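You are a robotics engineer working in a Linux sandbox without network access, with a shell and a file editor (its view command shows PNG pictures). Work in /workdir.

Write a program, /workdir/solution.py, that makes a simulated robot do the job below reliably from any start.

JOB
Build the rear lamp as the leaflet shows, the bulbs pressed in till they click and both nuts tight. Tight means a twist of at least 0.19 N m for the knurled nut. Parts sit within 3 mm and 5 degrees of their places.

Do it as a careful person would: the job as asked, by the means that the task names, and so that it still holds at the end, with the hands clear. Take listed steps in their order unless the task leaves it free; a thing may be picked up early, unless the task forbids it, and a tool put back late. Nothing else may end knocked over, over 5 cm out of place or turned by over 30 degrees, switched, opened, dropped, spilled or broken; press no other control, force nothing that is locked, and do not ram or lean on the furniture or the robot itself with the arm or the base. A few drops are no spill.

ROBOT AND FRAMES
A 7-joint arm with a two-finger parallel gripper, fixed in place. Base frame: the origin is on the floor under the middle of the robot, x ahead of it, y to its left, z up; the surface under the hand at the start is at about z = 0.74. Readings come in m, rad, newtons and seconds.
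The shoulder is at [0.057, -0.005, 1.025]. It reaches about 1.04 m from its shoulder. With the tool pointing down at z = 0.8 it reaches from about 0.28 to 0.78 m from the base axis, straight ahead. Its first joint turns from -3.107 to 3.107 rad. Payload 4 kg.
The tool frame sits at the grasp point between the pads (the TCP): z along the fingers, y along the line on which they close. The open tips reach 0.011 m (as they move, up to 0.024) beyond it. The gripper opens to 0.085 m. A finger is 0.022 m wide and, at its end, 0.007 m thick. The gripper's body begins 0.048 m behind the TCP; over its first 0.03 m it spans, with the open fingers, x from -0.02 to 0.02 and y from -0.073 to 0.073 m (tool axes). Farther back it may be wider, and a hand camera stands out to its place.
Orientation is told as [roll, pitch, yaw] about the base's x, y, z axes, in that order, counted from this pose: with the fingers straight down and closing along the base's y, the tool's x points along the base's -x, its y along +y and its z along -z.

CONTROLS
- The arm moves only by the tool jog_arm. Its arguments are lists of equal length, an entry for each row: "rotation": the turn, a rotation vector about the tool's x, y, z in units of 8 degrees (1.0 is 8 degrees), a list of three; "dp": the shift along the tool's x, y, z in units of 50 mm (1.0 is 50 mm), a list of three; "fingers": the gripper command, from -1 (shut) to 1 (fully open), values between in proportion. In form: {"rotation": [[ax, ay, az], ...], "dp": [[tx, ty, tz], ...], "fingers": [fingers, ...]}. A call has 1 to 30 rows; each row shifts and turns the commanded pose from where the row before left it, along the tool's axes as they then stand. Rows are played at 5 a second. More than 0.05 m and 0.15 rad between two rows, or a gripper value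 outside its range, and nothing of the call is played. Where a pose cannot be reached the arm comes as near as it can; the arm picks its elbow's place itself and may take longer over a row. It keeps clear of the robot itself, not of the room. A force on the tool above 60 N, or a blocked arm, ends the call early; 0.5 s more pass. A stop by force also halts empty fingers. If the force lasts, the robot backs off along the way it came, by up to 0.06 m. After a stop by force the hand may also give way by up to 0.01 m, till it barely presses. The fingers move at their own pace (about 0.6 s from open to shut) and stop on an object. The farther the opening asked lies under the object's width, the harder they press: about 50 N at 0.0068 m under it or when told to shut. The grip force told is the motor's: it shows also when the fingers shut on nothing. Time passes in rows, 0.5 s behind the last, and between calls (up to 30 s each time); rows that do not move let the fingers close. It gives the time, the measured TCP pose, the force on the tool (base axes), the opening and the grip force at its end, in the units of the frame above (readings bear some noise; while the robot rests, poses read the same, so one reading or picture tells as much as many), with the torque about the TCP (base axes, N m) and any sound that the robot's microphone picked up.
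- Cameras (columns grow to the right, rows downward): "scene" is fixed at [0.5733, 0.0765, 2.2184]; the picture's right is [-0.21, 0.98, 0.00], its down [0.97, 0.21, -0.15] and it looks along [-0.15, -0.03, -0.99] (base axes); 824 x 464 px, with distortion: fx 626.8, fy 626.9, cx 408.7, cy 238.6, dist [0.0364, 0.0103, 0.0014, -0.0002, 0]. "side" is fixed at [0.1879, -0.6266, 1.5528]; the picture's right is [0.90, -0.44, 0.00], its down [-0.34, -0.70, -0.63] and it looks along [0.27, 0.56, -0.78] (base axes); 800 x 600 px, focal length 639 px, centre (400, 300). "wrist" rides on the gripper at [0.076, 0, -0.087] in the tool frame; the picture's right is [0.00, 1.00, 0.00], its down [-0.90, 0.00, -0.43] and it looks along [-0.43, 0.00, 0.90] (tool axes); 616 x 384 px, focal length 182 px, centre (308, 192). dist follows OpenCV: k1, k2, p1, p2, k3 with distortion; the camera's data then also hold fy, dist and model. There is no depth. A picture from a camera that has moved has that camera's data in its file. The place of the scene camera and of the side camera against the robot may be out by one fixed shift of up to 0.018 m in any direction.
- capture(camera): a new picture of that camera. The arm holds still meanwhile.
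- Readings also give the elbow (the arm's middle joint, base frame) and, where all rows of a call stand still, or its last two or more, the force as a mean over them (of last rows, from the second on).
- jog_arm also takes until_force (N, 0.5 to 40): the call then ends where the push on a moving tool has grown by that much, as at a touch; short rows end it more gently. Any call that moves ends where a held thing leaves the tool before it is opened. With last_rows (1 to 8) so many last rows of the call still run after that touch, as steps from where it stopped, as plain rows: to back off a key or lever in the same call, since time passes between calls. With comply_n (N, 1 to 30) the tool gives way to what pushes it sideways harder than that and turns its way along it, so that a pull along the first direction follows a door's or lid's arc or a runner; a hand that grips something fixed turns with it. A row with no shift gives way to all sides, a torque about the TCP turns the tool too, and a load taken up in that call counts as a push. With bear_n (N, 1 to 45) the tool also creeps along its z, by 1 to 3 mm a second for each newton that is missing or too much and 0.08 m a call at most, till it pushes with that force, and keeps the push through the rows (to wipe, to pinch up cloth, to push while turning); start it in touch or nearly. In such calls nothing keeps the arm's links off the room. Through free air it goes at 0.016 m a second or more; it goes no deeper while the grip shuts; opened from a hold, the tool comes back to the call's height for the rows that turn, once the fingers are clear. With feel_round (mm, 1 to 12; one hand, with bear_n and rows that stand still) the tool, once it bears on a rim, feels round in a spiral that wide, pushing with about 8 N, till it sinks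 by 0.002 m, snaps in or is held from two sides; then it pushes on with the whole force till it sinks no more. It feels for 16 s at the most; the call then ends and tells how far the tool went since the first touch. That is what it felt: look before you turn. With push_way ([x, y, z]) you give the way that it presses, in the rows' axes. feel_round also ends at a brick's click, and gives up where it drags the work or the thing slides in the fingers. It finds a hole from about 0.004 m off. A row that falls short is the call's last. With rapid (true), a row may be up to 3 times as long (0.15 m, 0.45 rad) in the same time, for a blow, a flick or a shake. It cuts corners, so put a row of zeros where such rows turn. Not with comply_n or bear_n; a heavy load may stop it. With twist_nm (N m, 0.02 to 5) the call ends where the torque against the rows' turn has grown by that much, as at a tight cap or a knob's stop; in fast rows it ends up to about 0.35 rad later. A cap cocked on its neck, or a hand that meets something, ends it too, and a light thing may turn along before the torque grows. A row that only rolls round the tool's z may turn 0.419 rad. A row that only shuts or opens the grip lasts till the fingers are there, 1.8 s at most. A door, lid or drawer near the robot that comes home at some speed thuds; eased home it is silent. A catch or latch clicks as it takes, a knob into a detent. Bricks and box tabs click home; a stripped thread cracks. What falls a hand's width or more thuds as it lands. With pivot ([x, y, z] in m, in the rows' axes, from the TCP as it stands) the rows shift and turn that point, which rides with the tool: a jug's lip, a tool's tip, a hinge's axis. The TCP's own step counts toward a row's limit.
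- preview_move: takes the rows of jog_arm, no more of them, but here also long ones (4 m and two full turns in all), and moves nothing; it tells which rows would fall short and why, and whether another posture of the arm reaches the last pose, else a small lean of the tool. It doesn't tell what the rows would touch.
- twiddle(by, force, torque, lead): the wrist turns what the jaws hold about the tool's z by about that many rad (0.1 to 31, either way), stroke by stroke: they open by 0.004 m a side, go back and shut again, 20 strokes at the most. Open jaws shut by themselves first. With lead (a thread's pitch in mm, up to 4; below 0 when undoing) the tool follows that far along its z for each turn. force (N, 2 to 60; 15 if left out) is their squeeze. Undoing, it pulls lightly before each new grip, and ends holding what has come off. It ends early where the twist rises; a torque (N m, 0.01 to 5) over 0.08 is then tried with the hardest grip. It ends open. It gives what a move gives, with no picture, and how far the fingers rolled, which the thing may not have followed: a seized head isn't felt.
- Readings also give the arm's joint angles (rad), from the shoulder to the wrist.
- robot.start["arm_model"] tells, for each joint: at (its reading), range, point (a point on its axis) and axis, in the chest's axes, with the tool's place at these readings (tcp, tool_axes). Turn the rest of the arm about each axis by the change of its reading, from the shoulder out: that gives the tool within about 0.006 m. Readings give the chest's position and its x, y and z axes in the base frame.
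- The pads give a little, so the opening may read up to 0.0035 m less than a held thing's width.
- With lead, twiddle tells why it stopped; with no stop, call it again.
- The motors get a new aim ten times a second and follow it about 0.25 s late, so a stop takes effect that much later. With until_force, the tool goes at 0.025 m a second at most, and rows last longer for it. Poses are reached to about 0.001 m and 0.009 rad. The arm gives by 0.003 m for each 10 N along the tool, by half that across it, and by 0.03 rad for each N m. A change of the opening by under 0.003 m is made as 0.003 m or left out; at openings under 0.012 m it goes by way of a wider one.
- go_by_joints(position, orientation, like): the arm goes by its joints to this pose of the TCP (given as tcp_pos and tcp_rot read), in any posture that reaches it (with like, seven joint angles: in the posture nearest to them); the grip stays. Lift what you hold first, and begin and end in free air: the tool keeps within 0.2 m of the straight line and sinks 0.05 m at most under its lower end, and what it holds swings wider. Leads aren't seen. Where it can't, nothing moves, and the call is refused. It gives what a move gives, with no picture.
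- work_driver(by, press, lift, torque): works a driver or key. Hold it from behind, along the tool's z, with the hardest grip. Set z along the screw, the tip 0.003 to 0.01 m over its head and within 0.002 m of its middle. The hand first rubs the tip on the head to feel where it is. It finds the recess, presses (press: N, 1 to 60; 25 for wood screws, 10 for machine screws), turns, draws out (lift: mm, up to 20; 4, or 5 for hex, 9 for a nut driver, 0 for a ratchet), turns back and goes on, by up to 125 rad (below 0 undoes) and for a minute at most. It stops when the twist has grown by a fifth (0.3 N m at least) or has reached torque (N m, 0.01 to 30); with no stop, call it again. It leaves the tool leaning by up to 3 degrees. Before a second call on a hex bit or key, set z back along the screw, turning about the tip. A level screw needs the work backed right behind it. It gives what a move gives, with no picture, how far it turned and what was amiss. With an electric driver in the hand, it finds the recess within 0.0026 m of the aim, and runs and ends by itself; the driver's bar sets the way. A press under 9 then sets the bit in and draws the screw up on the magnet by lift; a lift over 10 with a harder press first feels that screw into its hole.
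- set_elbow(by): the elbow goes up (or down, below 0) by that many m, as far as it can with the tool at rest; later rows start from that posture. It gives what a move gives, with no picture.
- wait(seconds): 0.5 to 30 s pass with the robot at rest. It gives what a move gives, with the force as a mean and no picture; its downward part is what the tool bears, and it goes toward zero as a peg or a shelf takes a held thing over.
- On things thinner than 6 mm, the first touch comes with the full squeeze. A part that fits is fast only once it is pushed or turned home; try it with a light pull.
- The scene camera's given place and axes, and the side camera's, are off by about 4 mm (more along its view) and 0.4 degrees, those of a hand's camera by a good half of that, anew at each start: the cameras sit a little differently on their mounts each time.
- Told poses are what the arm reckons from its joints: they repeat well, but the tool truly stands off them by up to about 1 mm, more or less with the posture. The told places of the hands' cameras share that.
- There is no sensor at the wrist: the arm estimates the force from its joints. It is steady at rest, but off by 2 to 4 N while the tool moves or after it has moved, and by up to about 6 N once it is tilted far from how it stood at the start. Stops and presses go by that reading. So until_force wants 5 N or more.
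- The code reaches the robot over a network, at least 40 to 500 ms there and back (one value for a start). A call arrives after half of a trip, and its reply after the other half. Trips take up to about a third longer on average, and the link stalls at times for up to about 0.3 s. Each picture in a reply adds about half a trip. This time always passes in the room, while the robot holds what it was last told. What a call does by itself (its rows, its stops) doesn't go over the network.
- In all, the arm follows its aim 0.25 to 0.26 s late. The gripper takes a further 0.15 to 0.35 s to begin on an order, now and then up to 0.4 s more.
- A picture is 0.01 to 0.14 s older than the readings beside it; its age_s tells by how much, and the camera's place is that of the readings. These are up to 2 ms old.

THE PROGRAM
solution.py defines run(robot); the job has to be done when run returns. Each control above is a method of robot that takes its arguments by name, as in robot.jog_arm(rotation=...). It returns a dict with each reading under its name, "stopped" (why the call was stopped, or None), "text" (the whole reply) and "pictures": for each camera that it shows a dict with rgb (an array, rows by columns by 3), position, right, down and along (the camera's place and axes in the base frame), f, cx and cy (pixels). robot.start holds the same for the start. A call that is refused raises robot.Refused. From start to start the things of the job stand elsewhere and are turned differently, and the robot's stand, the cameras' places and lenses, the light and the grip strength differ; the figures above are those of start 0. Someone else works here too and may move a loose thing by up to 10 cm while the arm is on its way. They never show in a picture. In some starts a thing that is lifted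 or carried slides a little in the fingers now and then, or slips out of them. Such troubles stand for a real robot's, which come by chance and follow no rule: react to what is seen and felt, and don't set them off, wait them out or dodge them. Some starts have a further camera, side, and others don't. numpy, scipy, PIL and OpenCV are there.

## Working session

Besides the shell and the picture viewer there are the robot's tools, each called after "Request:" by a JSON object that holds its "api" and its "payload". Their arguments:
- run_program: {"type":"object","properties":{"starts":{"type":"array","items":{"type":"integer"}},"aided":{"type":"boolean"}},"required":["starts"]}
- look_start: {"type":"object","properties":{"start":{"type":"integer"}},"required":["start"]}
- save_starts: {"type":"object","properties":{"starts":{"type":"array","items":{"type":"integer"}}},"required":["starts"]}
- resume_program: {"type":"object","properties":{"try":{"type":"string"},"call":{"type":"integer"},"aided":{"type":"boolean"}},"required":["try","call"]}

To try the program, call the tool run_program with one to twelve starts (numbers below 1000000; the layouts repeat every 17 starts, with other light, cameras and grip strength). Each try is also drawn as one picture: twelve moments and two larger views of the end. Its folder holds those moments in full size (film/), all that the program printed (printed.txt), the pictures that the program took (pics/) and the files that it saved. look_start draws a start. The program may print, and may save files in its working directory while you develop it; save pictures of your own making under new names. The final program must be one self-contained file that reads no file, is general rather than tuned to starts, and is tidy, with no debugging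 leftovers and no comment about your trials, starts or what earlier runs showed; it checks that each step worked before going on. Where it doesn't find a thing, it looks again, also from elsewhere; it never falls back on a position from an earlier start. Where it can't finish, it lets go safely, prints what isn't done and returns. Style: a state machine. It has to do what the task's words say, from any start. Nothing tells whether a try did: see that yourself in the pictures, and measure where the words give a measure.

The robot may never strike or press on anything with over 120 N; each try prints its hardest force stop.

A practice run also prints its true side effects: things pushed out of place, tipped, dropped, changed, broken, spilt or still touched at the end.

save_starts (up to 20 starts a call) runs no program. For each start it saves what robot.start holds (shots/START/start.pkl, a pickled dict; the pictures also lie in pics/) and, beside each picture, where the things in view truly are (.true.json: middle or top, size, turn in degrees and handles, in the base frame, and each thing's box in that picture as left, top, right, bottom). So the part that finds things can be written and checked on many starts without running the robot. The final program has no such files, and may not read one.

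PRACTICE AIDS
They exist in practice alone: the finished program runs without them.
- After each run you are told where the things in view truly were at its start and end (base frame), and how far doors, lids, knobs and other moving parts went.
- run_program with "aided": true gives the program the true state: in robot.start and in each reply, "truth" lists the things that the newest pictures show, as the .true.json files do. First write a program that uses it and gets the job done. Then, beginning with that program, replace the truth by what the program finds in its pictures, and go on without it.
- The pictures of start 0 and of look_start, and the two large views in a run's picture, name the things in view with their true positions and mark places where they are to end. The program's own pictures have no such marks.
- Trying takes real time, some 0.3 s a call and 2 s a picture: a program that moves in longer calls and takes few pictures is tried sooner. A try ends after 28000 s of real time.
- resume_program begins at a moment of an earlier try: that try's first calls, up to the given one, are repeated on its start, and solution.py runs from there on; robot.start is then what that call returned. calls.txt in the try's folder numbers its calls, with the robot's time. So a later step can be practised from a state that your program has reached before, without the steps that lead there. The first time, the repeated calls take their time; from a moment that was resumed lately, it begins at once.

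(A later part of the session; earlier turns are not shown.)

```bash
cd /workdir && cat src/40_parts.py
```

```text
# ---------------------------------------------------------------- the kit
# Each part's frame sits in the middle of its underside, z up; a plate's x runs along it.
# The housing's frame sits in the middle of its top face, x towards the amber end.

PITCH, STUD_X, STUD_R, STUD_TOP = 0.062, 0.125, 0.003, 0.036
SOCKET_TOP, HOUSING_TOP = 0.014, 0.032
PLATE_HALF = vec(0.14, 0.029)
LENS_R, LENS_BORE, LENS_TOP, FLANGE_R, FLANGE_TOP = 0.023, 0.0208, 0.032, 0.0265, 0.003
NUT_R, NUT_TOP, COLLAR_R, NUT_COLLAR = 0.013, 0.017, 0.0075, 0.0065
CAP_R, CAP_TOP, GLASS_R, BULB_TOP = 0.0072, 0.018, 0.009, 0.038
BULB_LIES = math.radians(85)
SOCKETS, STUDS = (PITCH, 0.0, -PITCH), (STUD_X, -STUD_X)
LAMP_HALF, LAMP_TOP, RAIL_TOP = vec(0.1428, 0.0318), SOCKET_TOP + LENS_TOP, 0.014
PAD_DEPTH, FINGER_HALF = 0.007, 0.011
STIFF = 1e-5
LAMP_BODY = box_corners(*[(-h, h) for h in LAMP_HALF], (-0.02, SOCKET_TOP))
JIG_BOARD = box_corners((-0.1594, 0.1594), (-0.0515, 0.0515), (-HOUSING_TOP, -0.0215))


def rounded_rectangle(half, corner, z):
    """The rim of a plate: points, tangents and outward normals."""
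    points, normals = [], []
    for side in (1, -1):
        for x in np.linspace(-1, 1, 45) * (half[0] - corner):
            points.append((x, side * half[1], z))
            normals.append((0, side, 0))
        for y in np.linspace(-1, 1, 8) * (half[1] - corner):
            points.append((side * half[0], y, z))
            normals.append((side, 0, 0))
        for angle in (0.3, 0.8, 1.3, -0.3, -0.8, -1.3):
            out = heading(angle) * (side, 1, 1)
            points.append(vec(*((half - corner) * np.sign(out[:2])), z) + corner * out)
            normals.append(out)
    return np.array(points), np.cross(UP, normals), np.array(normals, float)


def lathe(profile, centre=(0, 0, 0)):
    """Points on a turned body, from its (radius, height) profile."""
    return np.vstack([ring(vec(*centre) + UP * z, radius, 48)[0] for radius, z in profile])


def outline(body, eye, count):
    """The outline of a convex body as seen from the eye."""
    look = turn(swing(UP, unit(body.mean(0) - eye)))
    local = (body - eye) @ look
    image = (1000 * local[:, :2] / local[:, 2:]).astype(np.float32)
    corners = cv2.convexHull(image, returnPoints=False).ravel()
    corners = np.r_[corners, corners[0]]
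    ends = np.r_[0, np.cumsum(np.linalg.norm(np.diff(image[corners], axis=0), axis=1))]
    at = (np.arange(count) + 0.5) * ends[-1] / count
    piece = np.searchsorted(ends, at) - 1
    steps = np.diff(body[corners], axis=0)[piece]
    part = (at - ends[piece]) / (ends[piece + 1] - ends[piece])
    return body[corners][piece] + steps * part[:, None], steps / np.linalg.norm(steps, axis=1, keepdims=True)


def clean_rim(rim, eye):
    """The stretches of a top rim that hide their wall, so that they make one edge only."""
    sight = eye - rim[0]
    return only(rim, np.einsum("ij,ij->i", sight, rim[2]) < 0.04 * np.linalg.norm(sight, axis=1))


def hole(centre, radius, count):
    points, tangents, out = ring(centre, radius, count)
    return points, tangents, -out


def housing_edges(eye, covered=0.0):
    """What shows of the housing while the plates on it reach up to that height."""
    pieces = [flanks((x, 0, 0), STUD_R, covered + 0.004, STUD_TOP - 0.003, eye, 8) for x in STUDS]
    pieces = [only(piece, np.full(16, norm(flat(eye) - (x, 0, 0)) > 0.3 * eye[2])) for piece, x in zip(pieces, STUDS)]
    if covered <= SOCKET_TOP:
        pieces += [hole((x, 0, SOCKET_TOP), 0.0075, 24) for x in SOCKETS]
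    if covered < SOCKET_TOP:
        pieces += [clean_rim(ring((x, 0, SOCKET_TOP), 0.0107, 24), eye) for x in SOCKETS]
    if covered == 0:
        pieces.append(clean_rim(rounded_rectangle(LAMP_HALF, 0.0144, 0.0), eye))
    return Edges(*pieces)


def jig_edges(eye):
    return Edges(outline(JIG_BOARD, eye, 160), vivid=True)


def pad_edges(width):
    """The edges of the pads' inner faces, in the tool frame."""
    tip = tip_reach(width)
    ends = [(x, side * width / 2, tip) for side in (1, -1) for x in np.linspace(-0.008, 0.006, 8)]
    backs = [(-0.0107, side * width / 2, tip - z) for side in (1, -1) for z in np.linspace(0.004, 0.03, 12)]
    return Edges((np.array(ends), np.tile([1.0, 0, 0], (len(ends), 1))), (np.array(backs), np.tile(UP, (len(backs), 1))))


def fit_pose(sights, guess, sigma, reaches=(6, 3, 1.5, 1.5)):
    """Refines a pose from (view, model) pairs; sigma tells how far it may shift and turn in its own axes."""
    fit = fit_edges([(view, model, lambda x: (guess.nudged(x), None)) for view, model in sights], sigma, reaches)
    return guess.nudged(fit.x), fit


def calibrate(views, mount, housing):
    """Finds the hand camera's true seat and the housing together, from the housing, its jig and the open fingers."""
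    def seat(x):
        return Pose(mount.true.p + x[:3], turn(x[3:6]) @ mount.true.R)

    def housing_at(x):
        return housing.nudged(vec(*x[6:9], 0, 0, x[9]))

    def items_of(view):
        def on_housing(x):
            return housing_at(x), view.tool @ seat(x)

        return [(view, housing_edges, on_housing), (view.masked([housing(LAMP_BODY)]), jig_edges, on_housing),
                (view.masked([], afresh=True), lambda eye: pad_edges(view.width), lambda x: (view.tool, view.tool @ seat(x)))]

    fit = fit_edges([item for view in views for item in items_of(view)],
                    [0.004] * 3 + [0.007] * 3 + [0.006, 0.006, 0.0002, 0.04], (8, 6, 4, 2, 1.5, 1.5))
    return seat(fit.x), housing_at(fit.x), fit


class Grasp:
    """A way to take a part: the pads close on the anchor, with the finger tips no lower than the floor.

    From a direct grasp the part can be fitted; from the others it is first laid down elsewhere, and from one
    that rights it a part that lies on its side can be stood up. A grasp of no width is a hook: the closed
    fingers go into a window of the part, to draw it nearer.
    """

    def __init__(self, anchor, floor, yaw, pitch, width, gap, cost, direct=False, rights=False, roll=0.0):
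        R = tool_axes(yaw, pitch, roll)
        tip = anchor + PAD_DEPTH * R[:, 2]
        tip[2] = max(tip[2], floor + FINGER_HALF * abs(math.sin(pitch)))
        self.tool = Pose(tip - tip_reach(width) * R[:, 2], R)
        self.width, self.opening, self.cost, self.direct, self.rights = width, width + 2 * gap, cost, direct, rights


def attitudes(middle, tilts, yaws=FULL_TURN):
    """Poses with the part's point at that height in the origin, and its axis tilted every way."""
    return [Pose(R=turn(UP * yaw) @ turn([0, tilt, 0])) @ Pose(UP * -middle) for tilt in tilts for yaw in yaws]


def on_end(middle, step):
    """Upright and upside-down poses with the part's point at that height in the origin, or a step beside it."""
    return [Pose(by, turn([0, tilt, 0])) @ Pose(UP * -middle)
            for tilt in (0.0, math.pi) for by in box_corners((0, -step, step), (0, -step, step), (0,))]


class Part:
    """What all parts share. The heights of a fitting are those of the underside, above the housing's top:

    it is lined up at entry, lowered towards aim, let go if it got as deep as enough, and ends at seat.
    """

    squeeze, wider = 0.003, 0.006
    lever = 0.03
    aside = 0.0
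    headings = ()
    swivels, skids, sway, creep = (0.0,), (), (0.01, 0.015, 0.01), 0.0006
    foot = np.zeros((1, 3))
    play = (0.002, 0.002, 0.0003, 0.002, 0.002, STIFF)
    tumble = (0.005, 0.005, 0.005, 0.3, 0.3, STIFF)

    def coloured(self, pose):
        """The points at which the part shows its colour."""
        return pose(self.skin)

    def colour_share(self, view, pose):
        points = self.coloured(pose)
        return float(view.tint_at(self.tint, points).sum() / max(view.sees(points).sum(), len(points) / 3))

    def credit(self, views, pose):
        """How far marks other than its edges bear out a pose, from 0 to 1."""
        return 1.0

    def lowest(self, pose):
        return pose(self.body)[:, 2].min()

    def lying(self, pose):
        """How the part comes to rest when it is let go in this pose."""
        return upright(flat(pose.p) + UP * TABLE, pose.yaw)

    def layings(self, pose):
        """The turns about the line between the pads that may be made before the part is laid down, best first."""
        return [lambda across: np.eye(3)]

    def seat_yaws(self, held):
        """The part's turns on the lamp that bring the hand to one of the allowed headings."""
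        return [angle - bearing(held.R[1]) + math.pi / 2 for angle in self.headings]


class Plate(Part):
    """A flat part with three windows and a stud hole at each end."""

    squeeze, lever, aside = 0.06, STUD_X, 0.07
    swivels, sway = (0.0, 0.12, -0.12, 0.25, -0.25), (0.02, 0.06, 0.01)
    skids = (0.004, -0.004, 0.008, -0.008, 0.012, -0.012)
    foot = box_corners(STUDS, (0,), (0,))
    play = (0.002, 0.002, 0.0005, 0.01, 0.005, 0.02)
    tumble = (0.006, 0.006, 0.006, 0.2, 0.08, 0.05)
    skin = box_corners((-0.135, -0.113, -0.095, -0.031, 0.031, 0.095, 0.113, 0.135), (-0.02, 0.02), (0.004,))
    attitudes = [Pose(R=turn([roll, pitch, 0])) for roll in (0, 0.35, -0.35) for pitch in (0, 0.12, -0.12, 0.24, -0.24)]

    def __init__(self, name, tint, thickness, window, seat, entry, enough, dip, collar=0.0):
        self.name, self.tint, self.thickness, self.window, self.collar = name, tint, thickness, window, collar
        self.seat, self.entry, self.aim, self.enough, self.dip = seat, entry, seat - 0.003, enough, dip
        self.body = box_corners(np.linspace(-1, 1, 9) * PLATE_HALF[0], PLATE_HALF[1] * vec(-1, 1), (0, thickness + collar))
        self.plan_height = RAIL_TOP + thickness
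        face, windows = without(strip(0.135, 0, 0.026), disc(0, window + 0.003, SOCKETS)), disc(window - 0.012, window - 0.003, SOCKETS)
        self.stencil = Stencil(0.15, 0.004, HALF_TURN, 0.4, (tint, face, 1.5), ("no " + tint, windows, 0.7),
                               ("bench", strip(0.13, 0.034, 0.044), 0.5))
        shade = "dark" if tint == "grey" else tint
        self.blobs = [Stencil(0.15, 0.004, HALF_TURN, 0.2, (shade, face, 1.5), ("no " + shade, windows, 0.3),
                              ("no " + shade, strip(0.13, 0.034, 0.044), 0.5))]

    def edges(self, eye):
        top = self.thickness
        pieces = [clean_rim(rounded_rectangle(PLATE_HALF, 0.0123, top), eye)]
        pieces += [ring((x, 0, top), 0.0033, 12) for x in STUDS]
        pieces += [clean_rim(hole((x, 0, top + self.collar), self.window, 36), eye) for x in SOCKETS]
        return Edges(*pieces)

    def guesses(self, spot):
        level = [(spot.at_height(TABLE + z), [0.005, 0.005, 0.0005, 0.002, 0.002, 0.05], 1.0) for z in (RAIL_TOP, 0.0)]
        leaning = [(spot.at_height(TABLE + 0.01).nudged(vec(0, 0, 0, roll, 0, 0)), [0.005, 0.005, 0.005, 0.12, 0.06, 0.05], 0.9)
                   for roll in (0.0, 0.3, -0.3)]
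        return level + leaning

    def grasps(self, pose):
        roll = abs(pose.R[2, 1])
        width, sag = 2 * PLATE_HALF[1] * math.sqrt(1 - roll ** 2) + self.thickness * roll, PLATE_HALF[1] * roll
        found = []
        for side in (1, -1):
            yaw = bearing(-side * pose.R[:, 0])
            for x, cost in ((0.031, 0.0), (0.0, 0.2), (0.06, 0.4), (-0.031, 0.5), (-0.07, 1.0), (0.08, 1.0)):
                anchor = pose((side * x, 0, 0)) - UP * sag
                found += [Grasp(anchor, max(TABLE + 0.001, anchor[2] - self.dip), yaw, pitch, width, gap,
                                cost + 2 * abs(pitch) + tightness + 20 * max(0.0, roll - 0.1), roll < 0.06 and abs(x) < 0.065)
                          for pitch in (0.0, -0.2, 0.2, -0.4, 0.4, -0.7) for gap, tightness in ((0.01, 0), (0.005, 0.3), (0.0025, 0.6))]
            if self.window > 0.02:
                found += [Grasp(pose((x, 0, 0)), TABLE + 0.001, yaw + math.pi / 2, pitch, PITCH - 2 * self.window + 0.004, 0.014,
                                0.5 + 2 * abs(pitch)) for x in (-PITCH / 2, PITCH / 2) for pitch in (0.0, -0.4, -0.7, -0.85)]
        if self.window > 0.015:
            found += [Grasp(pose((0, 0, self.thickness)), TABLE + 0.003, bearing(-pose.p), -pitch, 0.0, 0.0,
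                            pitch + (1 if roll > 0.06 else -1)) for pitch in (0.0, 0.3, 0.5, 0.65, 0.8, 0.95)]
        return found + self.leaning_grasps(pose)

    def leaning_grasps(self, pose):
        """Grasps that lean sideways with a plate that is propped up on something."""
        cost = 3.0 if abs(pose.R[2, 1]) > 0.06 else math.inf
        return [Grasp(pose((side * x, 0, PAD_DEPTH - self.dip)), TABLE, bearing(-side * pose.R[:, 1]) - math.pi / 2, pitch,
                      2 * PLATE_HALF[1], gap, cost + 10 * abs(x - 0.03) + 2 * abs(pitch) - 60 * gap, abs(x) < 0.065,
                      roll=math.asin(-side * pose.R[2, 1]))
                for side in (1, -1) for x in (0.031, 0.0, 0.06, -0.031, -0.07, 0.08)
                for pitch in (0.0, -0.3, 0.3, -0.6) for gap in (0.008, 0.003)]

    def seat_yaws(self, held):
        return [0.0, math.pi]


class Turned(Part):
    """A round part that stands on its underside and is taken by its waist."""

    creep = 0.0002

    def guesses(self, spot):
        step = self.radius / 3.3
        return [(spot.at_height(TABLE).shifted(by), [step, step, 0.0003, 0.002, 0.002, STIFF], 1.0)
                for by in box_corners((0, -step, step), (0, -step, step), (0,))]

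    def grasps(self, pose):
        axis = pose.R[:, 2]
        yaws = FULL_TURN if abs(axis[2]) > 0.98 else bearing(axis) + FULL_TURN[::6]
        return [Grasp(pose((0, 0, self.waist)), self.lowest(pose) + self.clearance, yaw, pitch, 2 * self.radius, self.gap,
                      2 * abs(pitch), axis[2] > 0.995 and abs(pitch) <= self.steepest,
                      axis[2] < 0.7 and tool_axes(yaw, pitch)[:, 2] @ axis < -0.7)
                for yaw in yaws for pitch in (0.0, -0.2, 0.2, -0.4, 0.4, -0.6, 0.6, -0.8, -1.0)]

    def lying(self, pose):
        return super().lying(pose) if pose.R[2, 2] > 0.7 else pose

    def layings(self, pose):
        def turned_to(tilt, across):
            axis = pose.R[:, 2]
            return turn(across * (tilt - math.atan2(axis @ np.cross(across, UP), axis[2])))

        return [functools.partial(turned_to, tilt) for tilt in (0.0, 0.3, -0.3, 1.6, -1.6) if math.cos(tilt) > pose.R[2, 2] - 0.4]


class Lens(Turned):
    radius, waist, clearance, gap, steepest = LENS_R, 0.019, 0.008, 0.012, 0.4
    dome = lathe([(LENS_R, FLANGE_TOP), (LENS_R, LENS_TOP - 0.002), (LENS_R - 0.0017, LENS_TOP - 0.0003)])
    body = np.vstack([dome, lathe([(FLANGE_R, 0), (FLANGE_R, FLANGE_TOP)])])[::4]
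    skin, brim = lathe([(0.017, 0.008), (0.017, 0.026)])[::6], ring((0, 0, 0), (LENS_BORE + FLANGE_R) / 2, 16)[0]
    attitudes = attitudes(LENS_TOP / 2, (0.45, 0.95, 1.5)) + on_end(LENS_TOP / 2, 0.005)
    plan_height, squeeze, wider, aside = 0.025, 0.0035, 0.01, 0.08
    seat = SOCKET_TOP
    entry, aim, enough = seat + 0.01, seat + 0.0015, seat + 0.004
    headings = (0.0, math.pi)

    def __init__(self, colour):
        self.name = colour + " lens"
        self.tint, shade = ("grey", "pale") if colour == "white" else (colour, colour)
        self.stencil = Stencil(0.05, 0.002, [0.0], 0.45, (colour, disc(0, 0.021), 2.0), ("no " + shade, disc(0.036, 0.048), 2.0))
        self.blobs = [Stencil(0.05, 0.002, [0.0], 0.2, (self.tint, disc(0, 0.02), 2.0), (shade, disc(0, 0.025), 0.7),
                              ("no " + colour, disc(0.032, 0.044), 1.0), ("no " + self.tint, disc(0.032, 0.044), 0.3)),
                      Stencil(0.05, 0.002, [0.0], 0.2, (colour, disc(LENS_BORE, FLANGE_R), 2.0), ("no bench", disc(0, LENS_BORE), 2.0),
                              ("no " + colour, disc(0.032, 0.044), 2.0))]

    def coloured(self, pose):
        """The inside of a lens that lies upside down may be dark, so its brim counts then."""
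        return pose(self.brim if pose.R[2, 2] < -0.9 else self.skin)

    def edges(self, eye):
        dome = outline(self.dome, eye, 64)
        top, flange = ring((0, 0, LENS_TOP - 0.001), LENS_R - 0.0004, 48), ring((0, 0, FLANGE_TOP), FLANGE_R, 48)
        if eye[2] < 0:
            return Edges(only(dome, dome[0][:, 2] > 0.012 - 0.02 * unit(eye)[2]), ring((0, 0, 0), FLANGE_R, 64),
                         ring((0, 0, 0), LENS_BORE, 32))
        return Edges(only(dome, dome[0][:, 2] > 0.012), only(top, facing(top, eye)), only(flange, facing(flange, eye)))


class Nut(Turned):
    name, tint = "nut", "grey"
    radius, waist, clearance, gap, steepest = NUT_R, 0.013, 0.002, 0.009, 0.0
    wheel = lathe([(NUT_R, NUT_COLLAR), (NUT_R, NUT_TOP - 0.0005)])
    body = np.vstack([wheel, lathe([(COLLAR_R, 0)])])[::4]
    skin = ring((0, 0, NUT_TOP - 0.003), 0.008, 12)[0]
    rim = np.array([heading(math.pi + angle) * radius + UP * z for angle in np.arcsin(np.linspace(-0.85, 0.85, 9))
                    for radius, heights in ((NUT_R, (0.008, 0.0107, 0.0133, 0.016)), (COLLAR_R, (0.001, 0.0035))) for z in heights])
    beside_rim = np.vstack([box_corners((-0.011,), np.linspace(-0.009, 0.009, 7), (0.02,)),
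                            box_corners((-0.004,), (-0.016, 0.016), (0.009, 0.015)),
                            box_corners((-0.005,), (-0.011, 0.011), (0.0, 0.003)),
                            box_corners((-0.006,), (-0.004, 0, 0.004), (-0.003,))])
    attitudes = attitudes(0.011, (0.4, 0.75)) + on_end(0.01, 0.003)
    plan_height = 0.014
    seat = 0.023
    entry, aim, enough = STUD_TOP + 0.003, STUD_TOP - 0.012, STUD_TOP - 0.004
    headings = FULL_TURN
    stencil = Stencil(0.03, 0.0015, [0.0], 0.45, ("grey", disc(0.004, 0.012), 1.5), ("no wood", disc(0, 0.018), 2.0),
                      ("no grey", disc(0.02, 0.029), 2.0), ("bench", disc(0.02, 0.029), 0.5))
    blobs = [Stencil(0.03, 0.0015, [0.0], 0.3, (tint, disc(0, 0.011), 1.0), ("no " + tint, disc(0.018, 0.026), 1.0))
             for tint in ("grey", "pale")]

    def edges(self, eye):
        rise = unit(eye - UP * NUT_TOP / 2)[2]
        top = [ring((0, 0, NUT_TOP - 0.0005), NUT_R - 0.0001, 40), ring((0, 0, NUT_TOP), STUD_R, 20)]
        if rise > 0.6:
            return Edges(*top)
        under = [ring((0, 0, 0), COLLAR_R, 24), ring((0, 0, 0), STUD_R, 12)]
        return Edges(outline(self.wheel, eye, 48), *(top if rise > 0.2 else under if rise < -0.2 else []))

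    def credit(self, views, pose):
        """The upper face has a dark hole; unless it gleams, it is of one shade, which ends at its edge."""
        z, radius = (NUT_TOP, NUT_R) if pose.R[2, 2] > 0 else (0.0, COLLAR_R)
        plain = False
        for view in views:
            hole, face, beyond = (view.sample(view.soft, view.project(pose(lathe([(r, z) for r in radii]))))
                                  for radii in ([0.0008], np.linspace(0.0052, radius - 0.0018, 3), [radius + 0.0028]))
            shade = np.median(face, 0)
            if hole.mean() >= 0.5 * shade.mean():
                return 0.0
            inside, outside = ((abs(colours - shade).max(1) < 0.17 * shade.mean()).mean() for colours in (face, beyond))
            plain |= inside > 0.9 and outside < 0.5
        return 1.0 if plain else 0.5

    def shows_knurl(self, view, pose):
        """Whether the side of the rim that faces the camera is striped."""
        angles = bearing(pose.inv()(view.camera.p)) + np.linspace(-0.9, 0.9, 40)
        points = [[heading(angle) * NUT_R + UP * z for angle in angles] for z in (0.009, 0.0115, 0.014)]
        shades = view.sample(view.rgb, view.project(pose(points)), cv2.INTER_CUBIC).mean((0, 2))[None]
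        return (shades - cv2.GaussianBlur(shades, (0, 0), 3)).std() > 6


class Bulb(Part):
    name, tint, squeeze = "bulb", "brass", 0.0025
    cap = lathe([(CAP_R - 0.0015, 0), (CAP_R, 0.0018), (CAP_R, CAP_TOP)])
    glass = lathe([(CAP_R, CAP_TOP), (GLASS_R, CAP_TOP + 0.004), (GLASS_R, BULB_TOP - 0.004), (0.006, BULB_TOP)])
    body = np.vstack([cap, glass])[::6]
    skin = box_corners((-0.003, 0.003), (-0.003, 0.003), (0.004, 0.009, 0.014))
    attitudes = attitudes(CAP_TOP / 2, (0.9, 1.48, 1.95))
    plan_height = 0.009
    play = (0.0005, 0.002, 0.003, 0.1, 0.02, STIFF)
    seat = 0.0
    entry, aim, enough = SOCKET_TOP + 0.003, SOCKET_TOP - 0.009, SOCKET_TOP - 0.006
    headings = [side * angle for side in (1, -1) for angle in (0.7, 1.0, 1.3, 1.84, 2.14, 2.44)]
    stencil = Stencil(0.025, 0.0015, [0.0], 0.3, ("brass", disc(0, 0.007), 1.0),
                      ("no wood", disc(0.014, 0.024), 1.5), ("bench", disc(0.014, 0.024), 0.5))
    blobs = [Stencil(0.025, 0.0015, [0.0], 0.15, ("brass", disc(0, 0.007), 1.0), ("no brass", disc(0.014, 0.022), 1.0))]

    def edges(self, eye):
        cap, glass = outline(self.cap, eye, 56), outline(self.glass, eye, 24)
        neck = ring((0, 0, CAP_TOP), CAP_R, 24)
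        return Edges(only(cap, cap[0][:, 2] < CAP_TOP - 0.001), only(neck, facing(neck, eye)),
                     only(glass, glass[0][:, 2] > CAP_TOP + 0.003), vivid=True)

    def credit(self, views, pose):
        """The glass looks grey; unlike a stretch of wooden rail, the cap differs in colour from what lies beyond its ends."""
        if np.mean([view.tint_at("grey", pose(self.skin + UP * CAP_TOP)) for view in views]) < 0.35:
            return 0.0
        for view in views:
            colours = view.sample(view.soft, view.project(pose(box_corners((0,), (0,), (-0.005, CAP_TOP / 2, CAP_TOP + 0.005)))))
            if np.ptp(colours, axis=0).max() > 0.2 * colours.mean():
                return 1.0
        return 0.0

    def guesses(self, spot):
        return [(spot.at_height(TABLE + 0.0077) @ attitude, [0.0005, 0.003, 0.003, 0.3, 0.03, STIFF], 1.0)
                for attitude in attitudes(CAP_TOP / 2, (BULB_LIES,))]

    def lying(self, pose):
        return upright(flat(pose.p) + UP * (TABLE + 0.007), bearing(pose.R[:, 2])) @ Pose(R=turn([0, BULB_LIES, 0]))

    def grasps(self, pose):
        along, floor = bearing(pose.R[:, 2]), self.lowest(pose) + 0.002
        slope = float(np.clip(math.acos(pose.R[2, 2]) - BULB_LIES, -0.75, 0.25))
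        found = [Grasp(pose((0, 0, 0.027)), floor + 0.001, along, -math.pi / 4 - slope, 2 * GLASS_R, gap, cost, True)
                 for gap, cost in ((0.01, 0.0), (0.005, 0.3))]
        for flip in (0.0, math.pi):
            for pitch in (0.0, -0.4, 0.4, -0.7, -0.9):
                for skew in (0.0, 0.4, -0.4):
                    cost = abs(pitch) + 2 * abs(skew)
                    found.append(Grasp(pose((0, 0, 0.024)), floor, along + flip + skew, pitch, 2 * GLASS_R, 0.007 + 0.02 * abs(skew), cost))
                found.append(Grasp(pose((0, 0, BULB_TOP / 2)), floor, along + flip + math.pi / 2, pitch, BULB_TOP, 0.008, 1 + abs(pitch)))
        return found


GASKET = Plate("gasket", "green", 0.004, 0.0118, seat=0.0, entry=STUD_TOP + 0.003, enough=0.02, dip=0.003)
REFLECTOR = Plate("reflector", "pale", 0.010, 0.0175, seat=0.004, entry=STUD_TOP + 0.003, enough=0.02, dip=0.001, collar=0.006)
BEZEL = Plate("bezel", "grey", 0.006, 0.0238, seat=SOCKET_TOP + FLANGE_TOP, entry=LAMP_TOP + 0.003, enough=0.025, dip=0.002)
PLATES, NUT, BULB = (GASKET, REFLECTOR, BEZEL), Nut(), Bulb()
STEPS = ([(GASKET, 0.0), (REFLECTOR, 0.0)] + [(BULB, x) for x in SOCKETS]
         + [(Lens(colour), x) for colour, x in zip(("amber", "red", "white"), SOCKETS)]
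         + [(BEZEL, 0.0)] + [(NUT, x) for x in STUDS])

HOUSING_STENCIL = Stencil(0.17, 0.004, HALF_TURN, 0.2, ("dark", without(strip(0.135, 0, 0.028), disc(0, 0.015, SOCKETS)), 2.0),
                          ("wood", strip(0.16, 0.036, 0.054), 0.7), ("no dark", strip(0.16, 0.036, 0.054), 0.5),
                          ("no bench", disc(0, 0.022, SOCKETS), 1.0))
LEAFLET_STENCIL = Stencil(0.24, 0.005, None, 0.2, ("white", lambda x, y: (abs(y) < 0.205) & (0 < x) & (x < 0.025), 1.0),
                          ("no bench", lambda x, y: (abs(y) < 0.2) & (0 < x) & (x < 0.1), 2.0),
                          ("bench", lambda x, y: (abs(y) < 0.22) & (-0.03 < x) & (x < 0), 1.0),
                          ("bench", strip(0.015, 0.215, 0.235), 0.3))
```

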